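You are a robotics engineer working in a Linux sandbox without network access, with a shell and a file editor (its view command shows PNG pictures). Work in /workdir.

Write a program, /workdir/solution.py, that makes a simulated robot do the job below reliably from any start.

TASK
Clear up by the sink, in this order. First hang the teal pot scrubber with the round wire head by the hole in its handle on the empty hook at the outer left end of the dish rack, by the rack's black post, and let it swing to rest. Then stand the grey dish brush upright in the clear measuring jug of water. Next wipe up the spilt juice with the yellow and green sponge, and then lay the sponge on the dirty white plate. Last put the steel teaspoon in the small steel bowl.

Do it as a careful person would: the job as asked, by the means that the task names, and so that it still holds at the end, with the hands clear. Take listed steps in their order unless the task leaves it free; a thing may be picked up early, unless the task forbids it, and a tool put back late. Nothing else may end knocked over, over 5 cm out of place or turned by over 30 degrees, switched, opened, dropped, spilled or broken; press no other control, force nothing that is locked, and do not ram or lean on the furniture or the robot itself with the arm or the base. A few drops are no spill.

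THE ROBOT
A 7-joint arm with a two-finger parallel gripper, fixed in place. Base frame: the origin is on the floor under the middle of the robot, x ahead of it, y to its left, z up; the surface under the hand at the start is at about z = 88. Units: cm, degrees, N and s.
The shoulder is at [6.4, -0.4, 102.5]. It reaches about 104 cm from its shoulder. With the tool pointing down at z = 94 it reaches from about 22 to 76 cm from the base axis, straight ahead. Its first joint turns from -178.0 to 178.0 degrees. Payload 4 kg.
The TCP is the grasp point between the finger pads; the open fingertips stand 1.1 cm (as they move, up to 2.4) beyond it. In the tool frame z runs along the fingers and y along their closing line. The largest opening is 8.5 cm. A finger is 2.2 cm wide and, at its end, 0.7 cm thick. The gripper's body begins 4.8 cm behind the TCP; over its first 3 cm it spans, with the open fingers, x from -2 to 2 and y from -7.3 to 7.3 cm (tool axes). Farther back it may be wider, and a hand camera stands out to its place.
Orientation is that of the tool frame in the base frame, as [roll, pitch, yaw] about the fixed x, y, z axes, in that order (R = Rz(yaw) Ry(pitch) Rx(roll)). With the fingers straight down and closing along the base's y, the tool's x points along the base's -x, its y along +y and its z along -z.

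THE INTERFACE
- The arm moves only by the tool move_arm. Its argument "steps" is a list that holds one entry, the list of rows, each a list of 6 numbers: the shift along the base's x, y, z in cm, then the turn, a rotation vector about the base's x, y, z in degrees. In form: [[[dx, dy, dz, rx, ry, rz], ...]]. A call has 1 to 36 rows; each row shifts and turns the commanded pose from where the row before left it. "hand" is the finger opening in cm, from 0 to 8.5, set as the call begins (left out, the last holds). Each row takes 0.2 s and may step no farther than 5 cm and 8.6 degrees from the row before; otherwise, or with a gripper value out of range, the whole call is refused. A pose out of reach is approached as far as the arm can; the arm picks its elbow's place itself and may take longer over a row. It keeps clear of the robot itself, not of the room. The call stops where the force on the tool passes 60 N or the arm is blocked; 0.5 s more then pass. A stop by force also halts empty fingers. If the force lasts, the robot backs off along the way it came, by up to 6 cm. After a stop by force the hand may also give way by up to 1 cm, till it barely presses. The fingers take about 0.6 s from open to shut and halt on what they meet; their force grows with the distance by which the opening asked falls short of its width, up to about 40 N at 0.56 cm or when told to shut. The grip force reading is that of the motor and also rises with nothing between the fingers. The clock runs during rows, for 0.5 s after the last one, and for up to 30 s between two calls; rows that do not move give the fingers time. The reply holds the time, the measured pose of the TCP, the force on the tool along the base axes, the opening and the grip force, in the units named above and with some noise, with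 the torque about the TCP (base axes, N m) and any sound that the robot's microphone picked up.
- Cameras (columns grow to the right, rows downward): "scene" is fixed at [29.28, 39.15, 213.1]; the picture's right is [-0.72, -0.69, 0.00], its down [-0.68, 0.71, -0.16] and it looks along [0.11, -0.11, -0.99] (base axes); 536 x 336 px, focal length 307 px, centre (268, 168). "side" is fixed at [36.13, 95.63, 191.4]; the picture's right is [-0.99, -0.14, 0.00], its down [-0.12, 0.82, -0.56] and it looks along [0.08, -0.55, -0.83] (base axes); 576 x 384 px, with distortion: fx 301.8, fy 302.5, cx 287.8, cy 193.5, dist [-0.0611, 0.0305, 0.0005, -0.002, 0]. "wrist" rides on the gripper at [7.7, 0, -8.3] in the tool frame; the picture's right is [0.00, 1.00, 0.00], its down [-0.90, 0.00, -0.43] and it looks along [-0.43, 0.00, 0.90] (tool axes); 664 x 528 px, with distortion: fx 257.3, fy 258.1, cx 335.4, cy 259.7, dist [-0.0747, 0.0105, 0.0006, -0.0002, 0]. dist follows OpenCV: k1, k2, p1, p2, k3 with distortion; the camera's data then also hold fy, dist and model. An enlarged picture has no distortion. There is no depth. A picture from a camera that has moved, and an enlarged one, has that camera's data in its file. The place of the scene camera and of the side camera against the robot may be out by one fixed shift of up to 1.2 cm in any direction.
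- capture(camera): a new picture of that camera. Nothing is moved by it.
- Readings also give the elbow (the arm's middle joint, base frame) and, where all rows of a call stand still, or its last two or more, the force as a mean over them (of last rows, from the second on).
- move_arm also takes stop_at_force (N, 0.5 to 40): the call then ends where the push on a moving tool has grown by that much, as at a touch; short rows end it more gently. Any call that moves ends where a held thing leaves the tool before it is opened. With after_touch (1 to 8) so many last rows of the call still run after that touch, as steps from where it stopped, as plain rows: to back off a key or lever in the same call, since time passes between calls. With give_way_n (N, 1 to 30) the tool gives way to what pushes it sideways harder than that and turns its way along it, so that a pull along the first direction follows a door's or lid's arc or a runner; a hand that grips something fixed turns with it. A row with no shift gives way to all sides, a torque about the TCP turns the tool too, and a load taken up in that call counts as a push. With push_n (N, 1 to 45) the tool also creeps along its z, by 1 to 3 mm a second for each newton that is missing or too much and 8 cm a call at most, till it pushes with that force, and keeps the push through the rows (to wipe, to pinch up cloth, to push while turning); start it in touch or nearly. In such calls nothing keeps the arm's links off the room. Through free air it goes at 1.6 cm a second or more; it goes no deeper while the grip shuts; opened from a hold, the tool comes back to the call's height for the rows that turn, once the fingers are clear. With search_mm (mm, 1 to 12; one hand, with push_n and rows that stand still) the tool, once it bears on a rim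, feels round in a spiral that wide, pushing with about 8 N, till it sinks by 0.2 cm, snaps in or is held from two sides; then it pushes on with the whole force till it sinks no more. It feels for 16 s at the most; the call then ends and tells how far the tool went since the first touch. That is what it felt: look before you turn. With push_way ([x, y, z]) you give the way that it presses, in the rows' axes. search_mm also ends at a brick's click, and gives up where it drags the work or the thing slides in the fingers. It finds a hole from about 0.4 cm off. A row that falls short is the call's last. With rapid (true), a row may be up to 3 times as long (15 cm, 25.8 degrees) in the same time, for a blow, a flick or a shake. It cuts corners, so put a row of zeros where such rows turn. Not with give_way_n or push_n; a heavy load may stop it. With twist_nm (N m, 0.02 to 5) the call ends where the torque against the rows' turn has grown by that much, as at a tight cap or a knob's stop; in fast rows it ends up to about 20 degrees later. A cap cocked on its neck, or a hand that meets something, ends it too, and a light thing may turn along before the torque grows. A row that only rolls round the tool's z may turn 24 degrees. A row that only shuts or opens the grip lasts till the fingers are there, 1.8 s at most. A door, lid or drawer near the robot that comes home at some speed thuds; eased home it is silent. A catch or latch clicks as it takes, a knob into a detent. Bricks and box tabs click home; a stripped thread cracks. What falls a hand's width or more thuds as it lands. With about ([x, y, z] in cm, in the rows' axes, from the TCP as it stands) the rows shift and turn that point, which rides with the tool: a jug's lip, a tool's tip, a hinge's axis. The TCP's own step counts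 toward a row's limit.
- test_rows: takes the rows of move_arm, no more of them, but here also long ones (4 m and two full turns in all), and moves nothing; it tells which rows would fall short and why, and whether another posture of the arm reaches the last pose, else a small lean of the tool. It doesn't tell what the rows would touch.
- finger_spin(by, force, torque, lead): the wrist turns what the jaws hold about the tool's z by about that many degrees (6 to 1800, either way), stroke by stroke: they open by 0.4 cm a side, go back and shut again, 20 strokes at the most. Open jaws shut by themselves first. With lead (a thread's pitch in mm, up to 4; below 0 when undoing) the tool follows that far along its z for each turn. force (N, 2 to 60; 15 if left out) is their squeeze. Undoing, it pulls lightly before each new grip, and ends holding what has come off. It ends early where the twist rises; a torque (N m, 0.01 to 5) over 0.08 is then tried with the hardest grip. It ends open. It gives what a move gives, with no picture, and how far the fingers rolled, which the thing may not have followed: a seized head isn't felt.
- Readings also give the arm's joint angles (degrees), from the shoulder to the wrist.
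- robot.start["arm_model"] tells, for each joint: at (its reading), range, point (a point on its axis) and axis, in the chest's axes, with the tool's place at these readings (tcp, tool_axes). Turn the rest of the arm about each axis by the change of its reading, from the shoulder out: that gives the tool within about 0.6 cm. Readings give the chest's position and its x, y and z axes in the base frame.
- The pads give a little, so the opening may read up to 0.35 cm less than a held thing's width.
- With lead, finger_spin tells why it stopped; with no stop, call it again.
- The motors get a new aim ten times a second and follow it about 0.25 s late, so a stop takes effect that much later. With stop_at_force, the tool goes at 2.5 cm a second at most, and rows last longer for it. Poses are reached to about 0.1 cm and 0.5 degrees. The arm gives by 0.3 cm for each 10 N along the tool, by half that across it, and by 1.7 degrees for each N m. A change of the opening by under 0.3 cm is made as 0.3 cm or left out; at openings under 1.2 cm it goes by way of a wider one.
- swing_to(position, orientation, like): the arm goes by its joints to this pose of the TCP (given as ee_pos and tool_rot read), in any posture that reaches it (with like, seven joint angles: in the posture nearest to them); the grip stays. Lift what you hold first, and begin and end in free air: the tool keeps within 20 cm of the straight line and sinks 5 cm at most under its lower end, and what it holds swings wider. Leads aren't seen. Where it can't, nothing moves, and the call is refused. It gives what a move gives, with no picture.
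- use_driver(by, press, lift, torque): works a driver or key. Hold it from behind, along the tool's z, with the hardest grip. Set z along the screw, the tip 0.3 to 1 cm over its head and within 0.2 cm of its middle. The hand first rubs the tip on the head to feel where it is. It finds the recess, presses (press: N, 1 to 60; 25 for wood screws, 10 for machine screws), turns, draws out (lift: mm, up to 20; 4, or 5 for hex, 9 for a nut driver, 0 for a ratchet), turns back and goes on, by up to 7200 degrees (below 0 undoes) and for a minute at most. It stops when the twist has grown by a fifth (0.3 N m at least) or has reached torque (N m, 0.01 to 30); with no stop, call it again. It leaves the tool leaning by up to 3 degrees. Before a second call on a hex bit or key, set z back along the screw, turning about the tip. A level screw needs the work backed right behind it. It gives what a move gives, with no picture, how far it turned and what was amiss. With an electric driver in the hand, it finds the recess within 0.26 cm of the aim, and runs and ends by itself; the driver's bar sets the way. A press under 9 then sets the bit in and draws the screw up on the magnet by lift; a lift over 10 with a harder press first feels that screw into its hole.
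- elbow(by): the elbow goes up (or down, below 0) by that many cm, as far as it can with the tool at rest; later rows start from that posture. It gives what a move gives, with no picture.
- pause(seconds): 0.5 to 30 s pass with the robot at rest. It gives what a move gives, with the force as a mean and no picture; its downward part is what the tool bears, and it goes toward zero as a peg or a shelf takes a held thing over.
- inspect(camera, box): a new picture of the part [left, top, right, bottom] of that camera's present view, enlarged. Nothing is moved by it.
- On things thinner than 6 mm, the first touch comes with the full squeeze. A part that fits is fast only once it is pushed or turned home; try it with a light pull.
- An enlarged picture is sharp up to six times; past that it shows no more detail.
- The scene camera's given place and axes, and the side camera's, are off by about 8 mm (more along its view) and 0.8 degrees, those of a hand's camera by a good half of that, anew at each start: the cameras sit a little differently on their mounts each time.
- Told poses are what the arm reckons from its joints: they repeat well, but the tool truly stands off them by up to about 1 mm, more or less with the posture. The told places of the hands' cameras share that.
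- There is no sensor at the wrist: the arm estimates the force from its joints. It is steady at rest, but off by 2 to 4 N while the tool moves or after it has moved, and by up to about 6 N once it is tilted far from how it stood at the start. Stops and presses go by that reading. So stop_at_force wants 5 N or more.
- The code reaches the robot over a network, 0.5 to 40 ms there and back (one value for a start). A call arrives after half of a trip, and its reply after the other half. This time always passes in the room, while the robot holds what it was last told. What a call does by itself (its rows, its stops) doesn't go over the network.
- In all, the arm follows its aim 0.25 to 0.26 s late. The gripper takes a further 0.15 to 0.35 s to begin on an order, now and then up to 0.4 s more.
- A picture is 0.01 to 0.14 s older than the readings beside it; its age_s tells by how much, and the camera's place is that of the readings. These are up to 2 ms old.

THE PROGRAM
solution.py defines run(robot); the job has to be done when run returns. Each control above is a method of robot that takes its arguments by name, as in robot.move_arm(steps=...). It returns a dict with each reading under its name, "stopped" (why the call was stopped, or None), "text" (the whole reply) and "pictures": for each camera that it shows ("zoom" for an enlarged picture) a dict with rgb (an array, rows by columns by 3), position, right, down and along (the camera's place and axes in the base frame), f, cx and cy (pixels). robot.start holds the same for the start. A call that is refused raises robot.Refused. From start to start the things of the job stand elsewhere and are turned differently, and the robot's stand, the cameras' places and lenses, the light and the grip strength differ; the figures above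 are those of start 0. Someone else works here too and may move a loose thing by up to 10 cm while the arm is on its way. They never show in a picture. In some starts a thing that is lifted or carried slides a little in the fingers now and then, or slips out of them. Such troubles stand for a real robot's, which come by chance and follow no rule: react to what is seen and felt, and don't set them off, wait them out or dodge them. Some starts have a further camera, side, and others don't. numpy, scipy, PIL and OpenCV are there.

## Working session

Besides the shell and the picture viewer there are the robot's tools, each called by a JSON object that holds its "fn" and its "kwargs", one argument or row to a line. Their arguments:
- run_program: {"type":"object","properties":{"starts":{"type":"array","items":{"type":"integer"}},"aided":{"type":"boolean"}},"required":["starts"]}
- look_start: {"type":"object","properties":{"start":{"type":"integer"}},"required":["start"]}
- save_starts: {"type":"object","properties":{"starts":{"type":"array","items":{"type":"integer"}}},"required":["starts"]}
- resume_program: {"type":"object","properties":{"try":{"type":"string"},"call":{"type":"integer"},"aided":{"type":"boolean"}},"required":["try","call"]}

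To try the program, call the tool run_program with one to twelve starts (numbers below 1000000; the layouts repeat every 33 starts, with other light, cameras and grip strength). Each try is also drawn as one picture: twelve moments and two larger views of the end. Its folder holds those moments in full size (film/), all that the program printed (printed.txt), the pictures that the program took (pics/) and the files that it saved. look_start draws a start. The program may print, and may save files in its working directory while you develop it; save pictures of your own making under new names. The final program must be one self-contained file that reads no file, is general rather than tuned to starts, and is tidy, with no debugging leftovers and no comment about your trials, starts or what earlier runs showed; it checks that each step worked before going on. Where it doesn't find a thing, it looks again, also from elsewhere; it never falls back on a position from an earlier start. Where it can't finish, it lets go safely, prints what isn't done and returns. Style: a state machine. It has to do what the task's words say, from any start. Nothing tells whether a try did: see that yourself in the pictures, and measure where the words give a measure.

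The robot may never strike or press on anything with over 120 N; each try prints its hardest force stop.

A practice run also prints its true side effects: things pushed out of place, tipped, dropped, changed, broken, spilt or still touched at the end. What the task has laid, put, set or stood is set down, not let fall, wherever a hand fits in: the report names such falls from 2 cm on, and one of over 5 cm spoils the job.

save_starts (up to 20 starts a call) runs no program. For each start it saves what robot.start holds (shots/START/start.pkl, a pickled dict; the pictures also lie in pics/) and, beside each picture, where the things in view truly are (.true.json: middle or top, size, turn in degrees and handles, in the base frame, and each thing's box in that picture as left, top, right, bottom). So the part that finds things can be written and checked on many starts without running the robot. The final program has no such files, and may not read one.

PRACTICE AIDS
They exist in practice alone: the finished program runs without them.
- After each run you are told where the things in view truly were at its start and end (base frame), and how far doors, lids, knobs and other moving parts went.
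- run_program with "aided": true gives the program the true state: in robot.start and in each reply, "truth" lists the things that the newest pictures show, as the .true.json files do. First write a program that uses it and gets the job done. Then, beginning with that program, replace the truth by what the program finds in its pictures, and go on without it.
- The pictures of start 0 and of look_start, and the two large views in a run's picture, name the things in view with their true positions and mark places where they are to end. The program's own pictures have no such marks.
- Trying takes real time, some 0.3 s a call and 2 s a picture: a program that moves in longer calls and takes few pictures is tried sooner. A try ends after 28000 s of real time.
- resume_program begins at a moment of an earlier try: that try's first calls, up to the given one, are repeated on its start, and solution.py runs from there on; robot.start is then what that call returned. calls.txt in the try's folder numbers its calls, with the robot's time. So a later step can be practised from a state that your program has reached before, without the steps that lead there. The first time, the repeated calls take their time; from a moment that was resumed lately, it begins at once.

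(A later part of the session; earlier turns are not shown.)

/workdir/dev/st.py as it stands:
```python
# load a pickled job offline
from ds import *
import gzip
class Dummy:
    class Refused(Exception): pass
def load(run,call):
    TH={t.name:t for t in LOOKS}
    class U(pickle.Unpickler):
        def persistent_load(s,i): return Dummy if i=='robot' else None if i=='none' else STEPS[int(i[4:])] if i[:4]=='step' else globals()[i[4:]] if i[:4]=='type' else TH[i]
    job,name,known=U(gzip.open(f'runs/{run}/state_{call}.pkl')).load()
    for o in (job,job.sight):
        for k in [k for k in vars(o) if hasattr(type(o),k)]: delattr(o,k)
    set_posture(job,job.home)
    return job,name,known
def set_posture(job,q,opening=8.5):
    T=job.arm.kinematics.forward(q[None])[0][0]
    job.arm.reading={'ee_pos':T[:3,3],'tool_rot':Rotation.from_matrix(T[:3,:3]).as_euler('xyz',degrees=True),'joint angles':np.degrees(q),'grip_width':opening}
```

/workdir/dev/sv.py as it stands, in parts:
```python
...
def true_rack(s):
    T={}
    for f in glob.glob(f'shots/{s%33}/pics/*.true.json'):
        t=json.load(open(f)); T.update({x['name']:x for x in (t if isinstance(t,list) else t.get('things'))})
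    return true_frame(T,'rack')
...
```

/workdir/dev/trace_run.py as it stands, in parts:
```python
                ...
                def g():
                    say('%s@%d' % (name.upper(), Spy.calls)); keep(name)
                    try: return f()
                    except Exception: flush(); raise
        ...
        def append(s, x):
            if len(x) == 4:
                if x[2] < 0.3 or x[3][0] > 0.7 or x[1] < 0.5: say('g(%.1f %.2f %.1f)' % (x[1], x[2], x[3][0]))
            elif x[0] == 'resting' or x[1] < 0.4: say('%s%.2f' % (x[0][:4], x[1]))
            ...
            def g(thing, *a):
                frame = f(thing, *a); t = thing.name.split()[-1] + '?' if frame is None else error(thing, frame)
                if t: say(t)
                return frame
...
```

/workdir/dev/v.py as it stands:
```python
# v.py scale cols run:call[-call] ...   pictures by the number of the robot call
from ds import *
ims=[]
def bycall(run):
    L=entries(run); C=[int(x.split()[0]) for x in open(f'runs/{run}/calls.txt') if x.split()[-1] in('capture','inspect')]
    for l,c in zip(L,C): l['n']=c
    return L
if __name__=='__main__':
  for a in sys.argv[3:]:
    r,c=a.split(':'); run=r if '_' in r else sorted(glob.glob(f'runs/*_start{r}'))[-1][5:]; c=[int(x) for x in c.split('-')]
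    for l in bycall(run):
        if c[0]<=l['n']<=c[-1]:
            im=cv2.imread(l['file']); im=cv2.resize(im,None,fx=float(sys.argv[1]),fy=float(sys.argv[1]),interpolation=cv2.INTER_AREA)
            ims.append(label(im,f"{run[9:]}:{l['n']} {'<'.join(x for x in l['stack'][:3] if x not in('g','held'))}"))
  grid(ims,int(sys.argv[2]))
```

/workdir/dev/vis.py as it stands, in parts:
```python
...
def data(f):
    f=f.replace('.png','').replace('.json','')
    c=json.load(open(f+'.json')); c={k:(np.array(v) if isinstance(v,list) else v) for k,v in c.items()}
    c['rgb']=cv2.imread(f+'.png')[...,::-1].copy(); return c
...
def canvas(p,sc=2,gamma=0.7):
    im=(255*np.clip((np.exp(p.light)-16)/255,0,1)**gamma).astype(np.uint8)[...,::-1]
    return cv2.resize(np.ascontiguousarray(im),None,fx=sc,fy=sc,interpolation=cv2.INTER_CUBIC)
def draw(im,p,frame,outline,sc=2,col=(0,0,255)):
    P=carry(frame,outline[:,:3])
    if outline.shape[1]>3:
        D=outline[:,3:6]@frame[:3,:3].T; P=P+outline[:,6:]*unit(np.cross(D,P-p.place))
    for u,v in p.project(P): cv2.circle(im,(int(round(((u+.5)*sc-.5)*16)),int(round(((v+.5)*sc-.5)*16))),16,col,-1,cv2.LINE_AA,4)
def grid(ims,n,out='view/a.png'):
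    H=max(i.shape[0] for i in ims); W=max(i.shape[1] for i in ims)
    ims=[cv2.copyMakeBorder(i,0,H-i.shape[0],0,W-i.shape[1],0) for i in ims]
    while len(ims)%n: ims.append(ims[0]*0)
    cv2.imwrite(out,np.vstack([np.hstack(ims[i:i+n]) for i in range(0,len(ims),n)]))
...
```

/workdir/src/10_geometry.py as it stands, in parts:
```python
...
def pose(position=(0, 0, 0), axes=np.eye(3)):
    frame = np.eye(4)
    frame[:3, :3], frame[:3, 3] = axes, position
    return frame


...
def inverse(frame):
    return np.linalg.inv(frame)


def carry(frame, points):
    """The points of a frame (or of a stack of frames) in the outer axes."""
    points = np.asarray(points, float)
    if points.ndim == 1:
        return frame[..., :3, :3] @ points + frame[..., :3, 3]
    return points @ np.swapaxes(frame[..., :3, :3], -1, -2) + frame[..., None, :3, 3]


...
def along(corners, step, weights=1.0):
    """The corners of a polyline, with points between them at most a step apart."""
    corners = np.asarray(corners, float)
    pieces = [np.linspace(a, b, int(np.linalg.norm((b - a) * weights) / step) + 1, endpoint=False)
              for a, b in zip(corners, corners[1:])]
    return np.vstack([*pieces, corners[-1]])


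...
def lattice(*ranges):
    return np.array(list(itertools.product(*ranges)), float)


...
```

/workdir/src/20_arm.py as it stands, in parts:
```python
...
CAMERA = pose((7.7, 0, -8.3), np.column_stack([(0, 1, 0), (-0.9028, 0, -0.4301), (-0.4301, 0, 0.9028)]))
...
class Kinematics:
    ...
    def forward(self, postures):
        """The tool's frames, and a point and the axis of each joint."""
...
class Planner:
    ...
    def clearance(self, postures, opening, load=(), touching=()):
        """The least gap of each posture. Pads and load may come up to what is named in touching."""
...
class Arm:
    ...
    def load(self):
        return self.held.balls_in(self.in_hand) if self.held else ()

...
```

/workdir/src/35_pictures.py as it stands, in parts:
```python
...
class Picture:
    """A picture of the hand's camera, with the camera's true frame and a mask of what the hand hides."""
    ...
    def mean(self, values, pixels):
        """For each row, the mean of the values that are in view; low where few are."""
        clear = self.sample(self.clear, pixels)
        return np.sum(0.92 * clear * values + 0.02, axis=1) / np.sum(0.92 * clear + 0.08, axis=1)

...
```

{"fn": "run_program", "kwargs": {
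  "starts": [104,105,107],
  "aided": true
}}

```text
start 104: the program ran to its end; ended at 273 s after 164 calls; force stops 0; side effects: none; picture: runs/034_start104/film.png
truly, at the start (base frame, cm): pot scrubber middle [41.5, 17.9, 89.4], turned 0.0 degrees; can opener hook top [91.0, 8.0, 116.7], turned -90.0 degrees; dish brush middle [67.5, 47.2, 90.0], turned 1.0 degrees; sponge middle [60.0, 39.5, 89.6]; lunch plate middle [38.0, 55.2, 89.0], turned 84.0 degrees; teaspoon middle [36.0, 35.0, 88.7], turned -90.0 degrees; steel bowl middle [86.5, -5.0, 90.7], turned -90.0 degrees
truly, at the end (base frame, cm): pot scrubber middle [90.7, 8.0, 105.3], turned 79.0 degrees; can opener hook top [91.0, 8.0, 116.7], turned -90.0 degrees; dish brush middle [57.8, 3.9, 99.8], turned -81.0 degrees; sponge middle [38.1, 55.3, 90.2]; lunch plate middle [38.0, 55.2, 89.0], turned 84.0 degrees; teaspoon middle [85.3, -2.3, 91.8], turned -105.0 degrees; steel bowl middle [84.8, -4.4, 90.7], turned -83.0 degrees; measuring jug middle [57.4, 2.7, 95.2], turned 95.0 degrees; patterned bowl middle [84.6, -5.9, 127.3], turned 94.0 degrees; rice bowl middle [84.6, -1.9, 128.1], turned -66.0 degrees; marbled dish middle [85.3, -11.8, 128.6], turned 96.0 degrees
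truly, parts that move: cutlery drawer slides from 0 (shut) to 420 (open) mm: 0 at the start, 0 to 0 on the way, 0 at the end; utensil drawer slides from 0 (shut) to 420 (open) mm: 0 at the start, 0 to 0 on the way, 0 at the end; tea drawer slides from 0 (shut) to 420 (open) mm: 0 at the start, 0 to 0 on the way, 0 at the end; tap spout turns from 0 (shut) to 35 (open) degrees: 0 at the start, 0 to 0 on the way, 0 at the end
SURVEY@0 STOPPED@2(the arm was blocked (arm near the robot's body); the command; [ 16.  34. 126.] [180.   0. 178.] q [ 73.   9.   0.  56.  -0. 114. 105.] f [2. 1. 0.])
survey: the arm was stopped: the arm was blocked (arm near the robot's body); the commanded pose is now the measured one
RECOVER@2 SURVEY@2 STOPPED@5(stopped in row 3: the arm was blocked (arm near the robot's ; [ 17.  34. 126.] [179.   0. 176.] q [ 73.   9.   0.  56.  -0. 114. 104.] f [0. 0. 0.])
survey: the arm was stopped: stopped in row 3: the arm was blocked (arm near the robot's body); the commanded pose is now the measured one
RECOVER@5 SURVEY@5 teaspoon? FIND_HOOK@15 PICK@24 g(1.0 0.02 0.5)
pick: the pot scrubber is no longer where it was
RECOVER@34 PICK@38 HANG@48 CHECK@62 PICK@68 STAND@82 g(0.5 0.28 0.1) CHECK@99 rest0.63 PICK@102 WIPE@111 CHECK@118 LAY@121 CHECK@130 rest0.86 PICK@133 PUT@148 CHECK@159 rest0.40 PARK@161 tilt 60 clock 273 cpu 28

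start 105: the program ran to its end; ended at 340 s after 213 calls; force stops 0; side effects: none; picture: runs/034_start105/film.png
truly, at the start (base frame, cm): pot scrubber middle [41.5, 12.9, 89.4], turned 0.0 degrees; can opener hook top [91.0, 3.0, 116.7], turned -90.0 degrees; dish brush middle [71.2, 50.3, 90.0], turned -94.0 degrees; sponge middle [60.7, 54.1, 89.6]; lunch plate middle [40.9, 52.9, 89.0], turned 171.0 degrees; teaspoon middle [33.0, 27.0, 88.7], turned -96.0 degrees; steel bowl middle [86.5, -10.0, 90.7], turned -90.0 degrees
truly, at the end (base frame, cm): pot scrubber middle [90.7, 3.0, 105.3], turned 85.0 degrees; can opener hook top [91.0, 3.0, 116.7], turned -90.0 degrees; dish brush middle [62.1, -0.4, 99.1], turned -19.0 degrees; sponge middle [41.7, 50.6, 90.2]; lunch plate middle [41.9, 50.2, 89.0], turned 165.0 degrees; teaspoon middle [85.4, -7.1, 91.9], turned -110.0 degrees; steel bowl middle [85.2, -9.9, 90.7], turned -88.0 degrees; measuring jug middle [63.5, -2.2, 95.2], turned -158.0 degrees; patterned bowl middle [84.6, -10.9, 127.3], turned 94.0 degrees; rice bowl middle [84.6, -6.9, 128.1], turned -66.0 degrees; marbled dish middle [85.3, -16.8, 128.6], turned 96.0 degrees
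truly, parts that move: cutlery drawer slides from 0 (shut) to 420 (open) mm: 0 at the start, 0 to 0 on the way, 0 at the end; utensil drawer slides from 0 (shut) to 420 (open) mm: 0 at the start, 0 to 0 on the way, 0 at the end; spray bottle trigger turns from 0 (shut) to 20 (open) degrees: -0 at the start, -0 to -0 on the way, -0 at the end; kettle switch turns from 0 (shut) to 14 (open) degrees: 0 at the start, 0 to 0 on the way, 0 at the end; tea drawer slides from 0 (shut) to 420 (open) mm: 0 at the start, 0 to 0 on the way, 0 at the end; tap spout turns from 0 (shut) to 35 (open) degrees: 0 at the start, 0 to 0 on the way, 0 at the end
SURVEY@0 FIND_HOOK@9 PICK@18 HANG@31 CHECK@46 PICK@86 SHIFT@99 PICK@107 STAND@121 CHECK@137 rest0.37 PICK@140 WIPE@151 CHECK@158 LAY@161 g(0.8 0.10 0.6)
lay: the plate is no longer where it was
RECOVER@167 LAY@172 CHECK@182 rest0.90 PICK@185 PUT@196 CHECK@208 rest0.48 PARK@210 tilt 122 clock 340 cpu 31

start 107: the program ran to its end; ended at 270 s after 155 calls; force stops 0; side effects: none; picture: runs/034_start107/film.png
truly, at the start (base frame, cm): pot scrubber middle [36.5, 17.9, 89.4], turned 0.0 degrees; can opener hook top [86.0, 8.0, 116.7], turned -90.0 degrees; dish brush middle [62.5, 47.2, 90.0], turned 1.0 degrees; sponge middle [49.4, 57.0, 89.6]; lunch plate middle [32.0, 64.6, 89.0], turned 89.0 degrees; teaspoon middle [31.3, 45.6, 88.7], turned 119.0 degrees; steel bowl middle [81.6, -5.0, 90.7], turned -90.0 degrees
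truly, at the end (base frame, cm): pot scrubber middle [85.7, 8.0, 105.3], turned 91.0 degrees; can opener hook top [86.0, 8.0, 116.7], turned -90.0 degrees; dish brush middle [61.1, 12.8, 99.7], turned -145.0 degrees; sponge middle [32.0, 65.0, 90.2]; lunch plate middle [32.0, 64.6, 89.0], turned 89.0 degrees; teaspoon middle [80.5, -2.5, 91.8], turned -111.0 degrees; steel bowl middle [80.1, -4.8, 90.7], turned -88.0 degrees; rice bowl middle [79.6, -1.8, 128.1], turned -66.0 degrees; patterned bowl middle [79.6, -5.9, 127.3], turned 94.0 degrees; marbled dish middle [80.3, -11.8, 128.6], turned 96.0 degrees; measuring jug middle [59.4, 12.9, 95.2], turned 72.0 degrees; ribbed glass middle [84.4, -20.0, 130.3], turned -90.0 degrees; salt spoon middle [72.1, 20.7, 97.6], turned -115.0 degrees
truly, parts that move: cutlery drawer slides from 0 (shut) to 420 (open) mm: 0 at the start, 0 to 0 on the way, 0 at the end; utensil drawer slides from 0 (shut) to 420 (open) mm: 0 at the start, 0 to 0 on the way, 0 at the end; spray bottle trigger turns from 0 (shut) to 20 (open) degrees: -0 at the start, -0 to -0 on the way, -0 at the end; tea drawer slides from 0 (shut) to 420 (open) mm: 0 at the start, 0 to 0 on the way, 0 at the end; tap spout turns from 0 (shut) to 35 (open) degrees: 0 at the start, 0 to 0 on the way, 0 at the end
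SURVEY@0 teaspoon? FIND_HOOK@9 PICK@18 HANG@31 CHECK@46 PICK@52 g(1.0 0.25 0.8) slid(1.3,16) STAND@65 dish0.32 slid(3.3,6) dish0.32 dish0.33 g(0.4 0.19 0.1) CHECK@85 rest0.36 PICK@87 WIPE@98 CHECK@105 LAY@108 CHECK@117 rest0.93 PICK@119 PUT@134 g(0.0 0.00 0.5) CHECK@147 rest0.57 PARK@151 tilt 60 clock 270 cpu 26
```

```bash
cd /workdir; python - <<'EOF'
import json,numpy as np
np.set_printoptions(precision=0,suppress=True,linewidth=200)
for t in json.load(open('runs/034_start104/trail.json'))[:11]: print(t['call'],t['name'],np.array(t.get('q',[])),t.get('like') and np.array(t['like']),t.get('refused','')[:200],(t.get('stopped') or '')[:50])
for l in json.load(open('runs/034_start105/log2.json')):
    p=l['truth'].get('lunch plate')
    if p: print('%.0f'%l['clock'],p['centre'][:2],end='; ')
EOF
cd dev; python v.py 0.6 4 034_start105:48-56 034_start105:161-168; cd ..; python - <<'EOF'
import cv2,numpy as np
a=cv2.imread('view/a.png'); ims=[cv2.imread('runs/034_start104/film/'+f) for f in sorted(__import__('os').listdir('runs/034_start104/film'))[:1]]+[cv2.imread('runs/033_start107/film/00_0s.png'),cv2.imread('runs/033_start107/pics/000_side.png')]
b=np.hstack([cv2.resize(i,(a.shape[1]//3,340)) for i in ims]); b=cv2.resize(b,(a.shape[1],340))
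cv2.imwrite('view/a.png',np.vstack([a,b]))
EOF
```

```text
1 move_arm [ 74.  10.   0.  56.   0. 115. 106.] None  
2 swing_to [ 73.   9.   0.  56.  -0. 114. 105.] [ 66.   6.   1.  59.  -1. 107.  78.]  the arm was blocked (arm near the robot's body); t
3 move_arm [ 73.   9.   0.  56.  -0. 114. 105.] None  
4 swing_to [] [ 66.   6.   1.  56.  -1. 109.  80.] it found no way there; nothing moved 
5 move_arm [ 73.   9.   0.  56.  -0. 114. 104.] None  stopped in row 3: the arm was blocked (arm near th
6 move_arm [ 73.   9.   0.  56.  -0. 114. 104.] None  
7 swing_to [ 68.   5.   5.  61.  -1. 106.  77.] [ 65.   5.   1.  61.   0. 106.  76.]  
8 swing_to [64.  2.  9. 66. -0. 97. 49.] [58.  1.  2. 66.  0. 97. 49.]  
9 swing_to [61. -3. 10. 72.  0. 90. 24.] [55. -3.  5. 72. -0. 90. 25.]  
10 swing_to [44. -7. -1. 79. -0. 83.  0.] [46. -7.  1. 79.  0. 83.  0.]  
12 swing_to [15. -7.  1. 79. -0. 83.  0.] [16. -7.  1. 79.  0. 83.  0.]  
10 [40.9, 52.9]; 12 [40.9, 52.9]; 14 [40.9, 52.9]; 31 [40.9, 52.9]; 32 [40.9, 52.9]; 33 [40.9, 52.9]; 45 [40.9, 52.9]; 49 [40.9, 52.9]; 54 [40.9, 52.9]; 66 [40.9, 52.9]; 67 [40.9, 52.9]; 84 [40.9, 52.9]; 86 [40.9, 52.9]; 87 [40.9, 52.9]; 88 [40.9, 52.9]; 90 [40.9, 52.9]; 91 [40.9, 52.9]; 92 [40.9, 52.9]; 94 [40.9, 52.9]; 95 [40.9, 52.9]; 96 [40.9, 52.9]; 98 [40.9, 52.9]; 99 [40.9, 52.9]; 101 [40.9, 52.9]; 102 [40.9, 52.9]; 103 [40.9, 52.9]; 105 [40.9, 52.9]; 106 [40.9, 52.9]; 108 [40.9, 52.9]; 109 [40.9, 52.9]; 110 [40.9, 52.9]; 121 [40.9, 52.9]; 125 [40.9, 52.9]; 129 [40.9, 52.9]; 162 [42.6, 46.0]; 166 [42.6, 46.0]; 171 [42.6, 46.0]; 179 [42.6, 46.0]; 180 [42.6, 46.0]; 188 [42.6, 46.0]; 202 [42.6, 46.0]; 210 [42.6, 46.0]; 214 [42.6, 46.0]; 249 [41.9, 50.2]; 260 [41.9, 50.2]; 270 [41.9, 50.2]; 281 [41.9, 50.2]; 290 [41.9, 50.2]; 299 [41.9, 50.2]; 304 [41.9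, 50.2]; 325 [41.9, 50.2]; 331 [41.9, 50.2]; 
```

View /workdir/view/a.png

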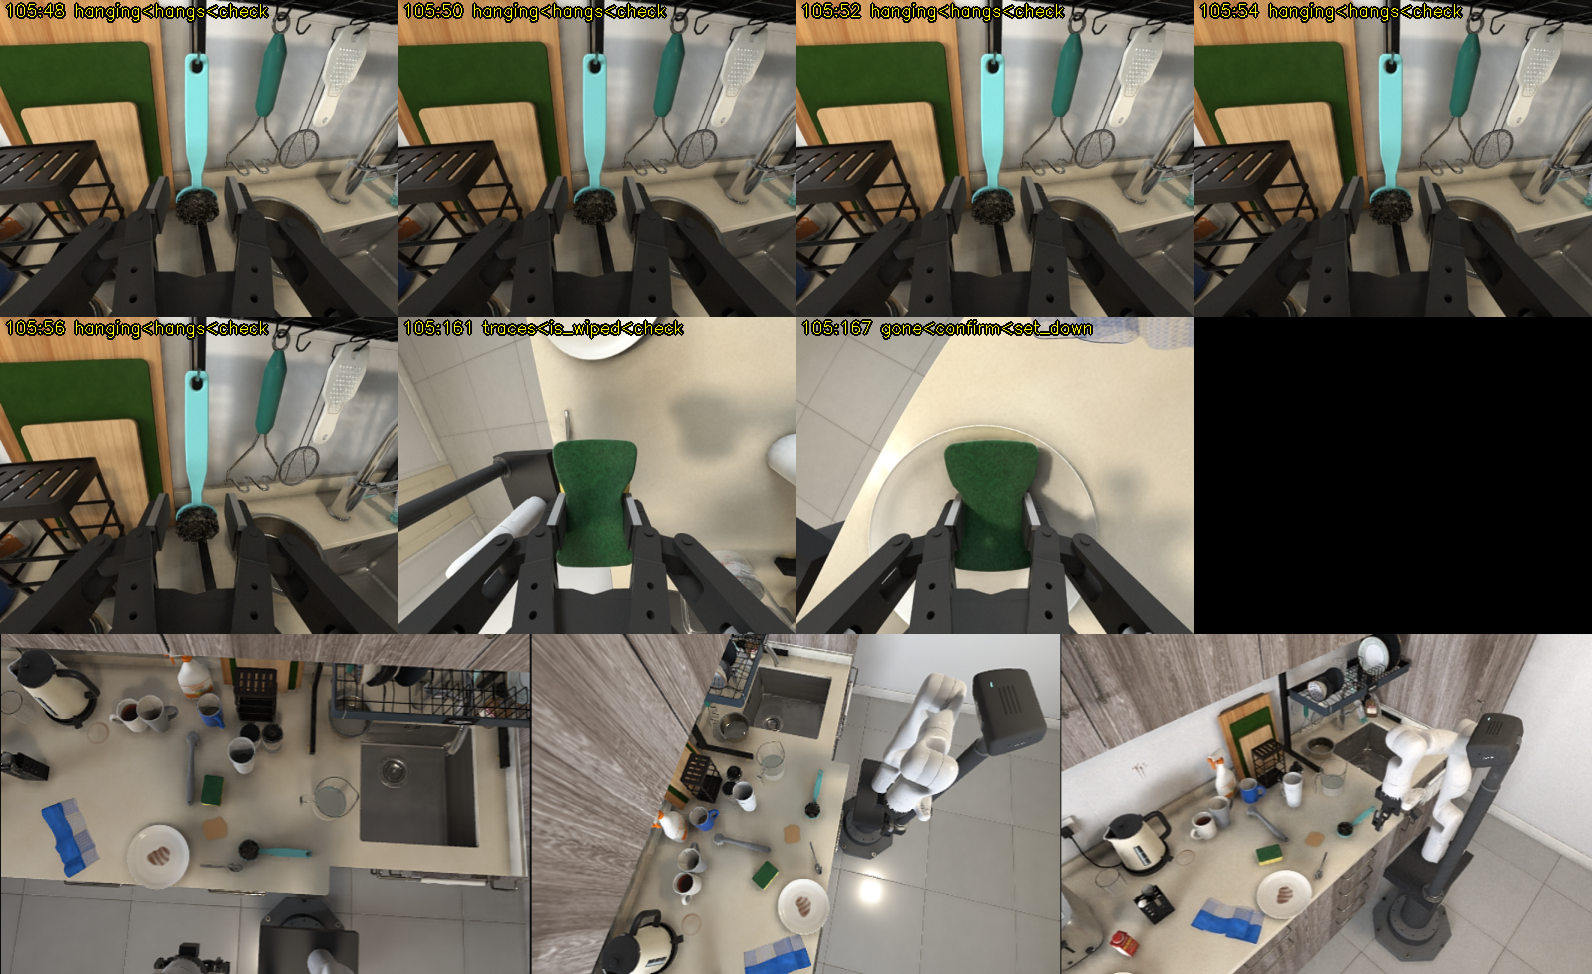

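```bash
cd /workdir/dev; cat > t46.py <<'EOF'
from st import *
run=sys.argv[1]; a,b=int(sys.argv[2]),int(sys.argv[3])
tr=json.load(open(f'runs/{run}/trail.json')); cs=sorted(int(f.split('_')[-1][:-4]) for f in glob.glob(f'runs/{run}/state_*.pkl'))
clock={int(l.split()[0]):l.split()[1] for l in open(f'runs/{run}/calls.txt')}
np.set_printoptions(precision=0)
last=None; cur=None
for t in tr:
    if a<=t['call']<=b:
        c=max(x for x in cs if x<t['call'])
        if c!=cur: job,name,_=load(run,c); cur=c; print('--',name)
        if 'q' not in t: print(t['call'],'refused',np.array(t['like']),t['refused'][:60]); continue
        Q=np.radians(np.linspace(last,t['q'],20)); T=job.arm.kinematics.forward(Q)[0]; obs=job.planner.obstacles; g={}
        for k in obs:
            job.planner.obstacles={k:obs[k]}; g[k]=job.planner.clearance(Q,min(t['opening'],8.5)).min()
        job.planner.obstacles=obs; k=min(g,key=g.get)
        print(t['call'],clock.get(t['call']),t['name'],np.array(t['q']),'dev %.0f'%np.abs(np.array(t['q'])-t['like']).max() if t['like'] else '',T[-1,:3,3],'z',T[-1,:3,2].round(1)*10,k,'%.1f'%g[k],'plate %.1f'%g.get('plate',0),np.array(t['f']))
    if 'q' in t: last=t['q']
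EOF
python t46.py 034_start105 95 122; python t46.py 034_start105 138 152
```

```text
-- pick
96 126.3 move_arm [ 31.  65.   6.  39. 131. -51. -96.]  [71. 55. 91.] z [ 2.  7. -7.] dish brush -0.2 plate 13.2 [ 1. -1.  0.]
97 127.3 pause [ 31.  65.   6.  39. 131. -51. -96.]  [71. 55. 91.] z [ 2.  7. -7.] dish brush -0.2 plate 13.2 [ 2. -1.  1.]
98 129.0 move_arm [  32.   62.   10.   31.  132.  -60. -104.]  [71. 55. 98.] z [ 2.  7. -7.] dish brush -0.2 plate 13.2 [ 2. -1. -2.]
-- shift
100 131.9 swing_to [ 27.  55.   7.  39. 134. -83. -84.] dev 1 [ 60.  47. 100.] z [-2.  6. -8.] clutter 2.4 plate 11.4 [ 2. -0. -2.]
101 133.7 swing_to [  28.   58.    0.   44.  135. -101.  -63.] dev 1 [46. 45. 98.] z [-6.  5. -6.] plate 6.2 plate 6.2 [ 3. -1. -0.]
102 135.8 swing_to [  15.   45.    2.   69.  141. -101.  -35.] dev 2 [ 44.  28. 100.] z [-6.  5. -6.] plate 6.3 plate 6.3 [ 3. -1. -1.]
103 139.7 move_arm [ 15.  51.   2.  74. 141. -93. -28.]  [44. 28. 92.] z [-6.  5. -6.] counter 1.2 plate 12.4 [ 1. -2.  1.]
104 141.9 move_arm [ 15.  52.   2.  74. 141. -93. -28.]  [44. 28. 91.] z [-6.  5. -6.] counter 0.5 plate 12.3 [ 2. -2.  2.]
105 143.0 move_arm [ 15.  52.   2.  74. 141. -93. -28.]  [44. 28. 91.] z [-6.  5. -6.] counter 0.5 plate 11.8 [ 2. -2.  1.]
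106 144.1 move_arm [ 15.  52.   2.  74. 141. -93. -28.]  [44. 28. 91.] z [-6.  5. -6.] counter 0.5 plate 11.6 [ 2. -2.  1.]
107 145.8 move_arm [  11.   53.    3.   62.  142. -104.  -31.]  [48. 25. 95.] z [-6.  5. -6.] counter 0.5 plate 11.6 [ 1. -0.  0.]
-- pick
108 148.5 swing_to [  12.   51.    3.   63.  140. -101.  -30.] dev 1 [48. 28. 97.] z [-6.  5. -6.] dish brush 2.7 plate 14.8 [ 2. -3.  0.]
109 151.4 swing_to [ 30.  46.   4.  72. 116. -58. -54.] dev 2 [55. 52. 99.] z [-1.  8. -6.] dish brush 2.7 plate 5.4 [ 2. -2. -1.]
110 154.3 swing_to [ 46.  40.   2.  81.  91. -13. -78.] dev 2 [ 58.  61. 102.] z [ 4.  7. -5.] sponge 6.3 plate 6.3 [ 1. -2. -0.]
111 157.2 swing_to [  63.   35.    3.   89.   67.   30. -104.] dev 2 [52. 53. 99.] z [ 7.  3. -6.] sponge 6.7 plate 7.5 [ 1. -1. -1.]
112 160.1 swing_to [  78.   30.    1.   98.   44.   75. -128.] dev 1 [35. 34. 98.] z [ 6. -4. -7.] mast 3.5 plate 5.3 [ 2.  1. -1.]
113 161.5 move_arm [  78.   30.    1.   98.   44.   75. -128.]  [35. 34. 98.] z [ 6. -4. -7.] mast 3.5 plate 8.7 [ 3.  1. -1.]
115 163.8 move_arm [  73.   34.    4.  103.   48.   63. -131.]  [40. 31. 92.] z [ 6. -4. -7.] dish brush 1.3 plate 7.3 [ 1. -0.  1.]
116 166.2 move_arm [  72.   36.    5.  105.   50.   60. -132.]  [41. 30. 91.] z [ 6. -4. -7.] dish brush 0.5 plate 6.6 [ 0.  0. -1.]
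118 167.7 move_arm [  72.   36.    5.  104.   51.   60. -132.]  [41. 31. 91.] z [ 6. -4. -7.] dish brush -0.6 plate 6.7 [ 1.  1. -0.]
119 168.7 pause [  72.   36.    5.  104.   51.   60. -132.]  [41. 31. 91.] z [ 6. -4. -7.] dish brush -0.6 plate 6.7 [ 1.  1. -0.]
120 170.7 move_arm [  71.   28.    4.   99.   47.   69. -122.]  [41. 30. 99.] z [ 6. -4. -7.] dish brush -0.6 plate 6.7 [ 2.  0. -3.]
-- stand
122 173.6 swing_to [  43.   14.   -2.   91.   16.   72. -131.] dev 1 [ 42.  24. 105.] z [  2.  -1. -10.] mast head 3.1 plate 13.1 [ 1.  1. -1.]
-- check
138 199.8 swing_to [-18.   5.  -6.  90. -28.  59. -59.] dev 4 [ 56.   2. 117.] z [ 5.  3. -8.] dish brush 3.6 plate 16.2 [ 1.  0. -1.]
139 201.7 swing_to [ -8.   9.  -1.  68.  -6.  78. -41.] dev 1 [ 56.  -3. 123.] z [ 4.  0. -9.] dish brush 5.4 plate 18.4 [ 0. -0. -1.]
-- pick
141 204.7 swing_to [  7.  21.  -1.  62.  -8.  74. -15.] dev 1 [ 63.  13. 117.] z [ 4.  2. -9.] shelf 6.3 plate 18.4 [ 1. -2.  0.]
142 206.7 swing_to [ 22.  33.  -1.  56. -12.  68.  12.] dev 0 [ 65.  31. 110.] z [ 3.  3. -9.] beaker 3.1 plate 18.4 [ 1. -1. -1.]
143 208.8 swing_to [ 37.  46.   0.  51. -16.  63.  38.] dev 0 [ 59.  50. 100.] z [ 1.  4. -9.] beaker 3.0 plate 9.6 [ 0. -2.  0.]
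144 209.9 move_arm [ 37.  46.   0.  51. -16.  63.  38.]  [ 59.  50. 100.] z [ 1.  4. -9.] sponge 8.2 plate 9.5 [ 1. -2. -0.]
146 211.5 move_arm [ 39.  52.  -0.  50. -15.  57.  38.]  [60. 52. 93.] z [ 1.  4. -9.] sponge 1.8 plate 4.8 [ 2. -1.  0.]
147 213.8 move_arm [ 39.  55.  -0.  49. -15.  55.  38.]  [61. 53. 91.] z [ 1.  4. -9.] sponge 0.5 plate 4.1 [ 1. -1.  1.]
149 215.2 move_arm [ 39.  54.  -0.  49. -15.  55.  38.]  [61. 53. 91.] z [ 1.  4. -9.] sponge -1.6 plate 5.0 [ 1. -1.  3.]
150 216.2 pause [ 39.  54.  -0.  49. -15.  55.  38.]  [61. 53. 91.] z [ 1.  4. -9.] sponge -1.5 plate 5.1 [ 1. -1.  3.]
151 217.6 move_arm [ 39.  53.   0.  45. -15.  61.  37.]  [61. 53. 95.] z [ 1.  4. -9.] sponge -1.5 plate 5.1 [ 1. -0. -1.]
-- wipe
152 219.8 swing_to [ 32.  39.  -2.  71. -19.  60.  57.] dev 2 [53. 41. 96.] z [ 0.  4. -9.] counter 4.7 plate 5.8 [ 2. -0. -1.]
```

```bash
cd /workdir; cat > solution.py <<'EOF'
def run(robot):
    print({k: v for k, v in robot.start.items() if k in ('ee_pos', 'tool_rot', 'joint angles', 'ft_force', 'moment', 'stopped', 'grip_width')})
    robot.capture(camera='scene'); robot.capture(camera='wrist')
    try: robot.capture(camera='side')
    except Exception as e: print(e)
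EOF
```

```text
(no output)
```

{"fn": "resume_program", "kwargs": {
  "try": "033_start105",
  "call": 83,
  "aided": true
}}

```text
start 105: the program ran to its end; ended at 148 s after 3 calls; force stops 0; side effects: sponge was laid on the spill, not wiped over it; picture: runs/035_start105/film.png
truly, at the start (base frame, cm): pot scrubber middle [41.5, 12.9, 89.4], turned 0.0 degrees; can opener hook top [91.0, 3.0, 116.7], turned -90.0 degrees; dish brush middle [71.2, 50.3, 90.0], turned -94.0 degrees; sponge middle [60.7, 54.1, 89.6]; lunch plate middle [40.9, 52.9, 89.0], turned 171.0 degrees; teaspoon middle [33.0, 27.0, 88.7], turned -96.0 degrees; steel bowl middle [86.5, -10.0, 90.7], turned -90.0 degrees
truly, at the end (base frame, cm): pot scrubber middle [90.7, 2.9, 105.3], turned 93.0 degrees; can opener hook top [91.0, 3.0, 116.7], turned -90.0 degrees; dish brush middle [46.6, 3.8, 90.0], turned 90.0 degrees; sponge middle [60.7, 54.1, 89.6]; lunch plate middle [40.9, 52.9, 89.0], turned 171.0 degrees; teaspoon middle [33.0, 27.0, 88.7], turned -96.0 degrees; steel bowl middle [86.5, -10.0, 90.7], turned -90.0 degrees; soap pump middle [89.4, -56.2, 105.0], slid to -0.0 (shut 0.0, open 1.2); dinner plate middle [84.4, -49.3, 134.8], turned 90.0 degrees; ringed plate middle [84.4, -44.1, 131.8], turned 90.0 degrees; soap pump collar middle [89.9, -56.7, 95.1], turned -136.0 degrees; tap spout middle [84.2, -34.5, 114.0], turned to 0.0 degrees (shut 0.0, open 35.0); dish soap bottle middle [89.9, -56.7, 94.7], turned -136.0 degrees; bottle brush middle [93.2, -44.4, 104.7], turned -86.0 degrees; pasta server middle [97.8, -52.8, 107.1], turned -90.0 degrees; tap lever middle [92.9, -41.3, 97.1], turned to 0.0 degrees (shut 0.0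, open 48.0)
truly, parts that move: cutlery drawer slides from 0 (shut) to 420 (open) mm: 0 at the start, 0 to 0 on the way, 0 at the end; utensil drawer slides from 0 (shut) to 420 (open) mm: 0 at the start, 0 to 0 on the way, 0 at the end; spray bottle trigger turns from 0 (shut) to 20 (open) degrees: -0 at the start, -0 to -0 on the way, -0 at the end; kettle switch turns from 0 (shut) to 14 (open) degrees: 0 at the start, 0 to 0 on the way, 0 at the end; kettle lid turns from 0 (shut) to 82 (open) degrees: -0 at the start, -0 to -0 on the way, -0 at the end; tap spout turns from 0 (shut) to 35 (open) degrees: 0 at the start, 0 to 0 on the way, 0 at the end; tap lever turns from 0 (shut) to 48 (open) degrees: 0 at the start, 0 to 0 on the way, 0 at the end; soap pump slides from 0 (shut) to 12 (open) mm: -0 at the start, -0 to -0 on the way, -0 at the end
{'stopped': 'the arm was blocked (hand on something outside); the commanded pose is now the measured one', 'ee_pos': [61.53, -62.44, 117.7], 'tool_rot': [-139.3, -46.7, -114.3], 'ft_force': [-1.4, 7.0, 3.3], 'moment': [0.03, -0.07, -0.1], 'grip_width': 4.56, 'joint angles': [-40.5, 40.4, 1.8, 51.0, 32.1, 36.9, -71.5]}
```

```bash
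cd /workdir; ls runs/035_start105/pics; python - <<'EOF'
import cv2,numpy as np,glob
fs=sorted(glob.glob('runs/035_start105/pics/*.png'))[-3:]+['runs/033_start107/pics/000_side.png']
ims=[cv2.resize(cv2.imread(f),(860,600)) for f in fs]
cv2.imwrite('view/a.png',np.vstack([np.hstack(ims[:2]),np.hstack(ims[2:])]))
EOF
```

```text
105_scene.json
105_scene.png
106_wrist.json
106_wrist.png
107_side.json
107_side.png
```

View /workdir/view/a.png

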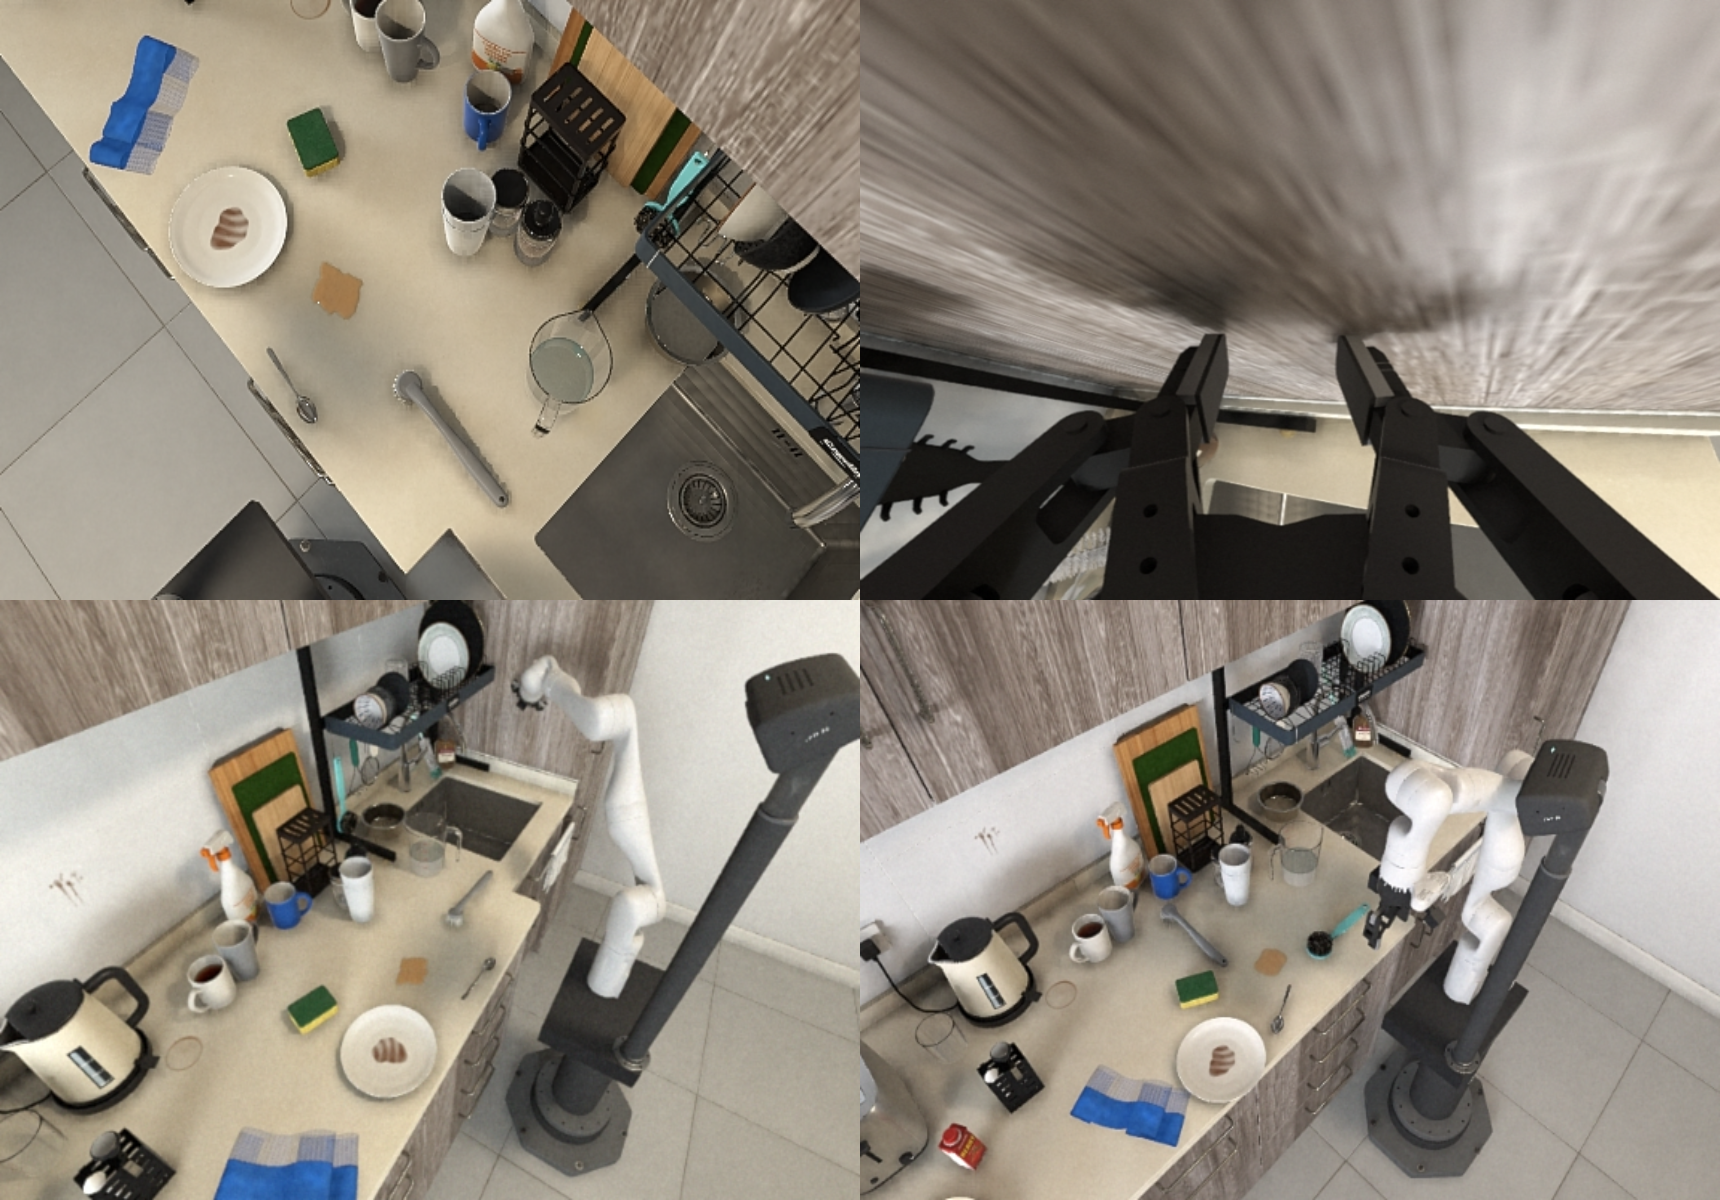

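```bash
cd /workdir/dev; cat > t47.py <<'EOF'
from sv import *
seen={}
for s in range(33):
    R=true_rack(s)
    for f in glob.glob(f'shots/{s}/pics/*.true.json'):
        t=json.load(open(f))
        for x in (t if isinstance(t,list) else t.get('things')):
            if 'centre' in x and 'size' in x: seen.setdefault(x['name'],[]).append(np.r_[carry(inverse(R),x['centre']),x['size']])
for k,v in seen.items():
    v=np.array(v); print(k,len(v),v.mean(0).round(1),v.std(0)[:2].round(1))
import pickle
print([int(pickle.load(open(f'shots/{s}/start.pkl','rb'))['joint angles'][0]) for s in range(33)])
ims=[]
for cam in('scene','side'):
    d=data(f'runs/033_start107/pics/000_{cam}'); p=Picture(d,CAMERA); im=canvas(p,3)
    for (x0,x1,y0,y1,z0,z1) in [(-7,7,10,24,150,160)]:
        for a in lattice((x0,x1),(y0,y1),(z0,z1)):
            for b in lattice((x0,x1),(y0,y1),(z0,z1)):
                if np.sum(a!=b)==1: draw(im,p,pose(),along([a,b],.5),3)
    draw(im,p,pose(),along([(-3,18,90),(-3,18,150)],1),3,(0,255,0))
    ims.append(im[:800,-800:])
grid(ims,2)
EOF
python t47.py; head -3 ../runs/028_start5/printed.txt | cut -c1-300
```

```text
pot scrubber 99 [-33.5  10.7   1.4   6.8   3.1  23.7] [0. 0.]
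dish brush 99 [-7.3 43.4  2.  25.   5.   3.9] [1.9 6. ]
lunch plate 99 [-30.2  54.9   1.   20.   19.7   2. ] [6.8 3.2]
teaspoon 99 [-41.6  28.5   0.7  14.    2.9   1.4] [1.8 5.4]
steel bowl 99 [ 11.5 -12.2   2.7  13.5  13.5   5.3] [0. 0.]
plastic beaker 66 [-5.5 22.4  8.3  8.2  8.2 12.5] [0. 0.]
measuring jug 54 [-14.4  -0.5   7.2  17.3  12.   14.5] [3.8 5.9]
rice bowl 21 [ 9.6 -9.1 40.1  9.8  9.8  4.8] [0. 0.]
salt spoon 27 [ 2.1 13.5  9.6  2.8  2.8 11.1] [0. 0.]
salt jar lid 24 [ 2.1 13.5 10.3  6.8  6.8  2.4] [0. 0.]
sugar jar lid 21 [ 1.7 20.5 10.1  6.8  6.8  2. ] [0. 0.]
patterned bowl 21 [  9.6 -13.1  39.3  10.5  10.5   5.1] [0. 0.]
salt jar 6 [ 2.1 13.5  5.2  6.6  6.6 10.5] [0. 0.]
marbled dish 9 [ 10.3 -19.   40.6  11.6  11.6   1.2] [0. 0.]
sugar jar 3 [ 1.7 20.5  5.2  6.6  6.6 10.5] [0. 0.]
[46, -1, 54, 76, 5, 113, 57, 127, 60, 77, 11, 128, 68, 49, 16, 59, 62, 47, 13, 73, -70, 108, 35, 62, 6, 1, -54, 15, 2, 10, 57, 54, 117]
SURVEY@0 teaspoon? FIND_HOOK@10 PICK@19 g(1.0 0.13 3.3)
pick: the pot scrubber is no longer where it was
RECOVER@30 PICK@34 HANG@44 CHECK@58 PICK@64 slid(0.9,1) STAND@77 CHECK@94 rest0.68 PICK@97 WIPE@106 CHECK@113 LAY@116 CHECK@125 rest0.91 PICK@128 PUT@141 CHECK@154 rest0.32 PARK@156 tilt 59 clock 273 cpu 23
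```

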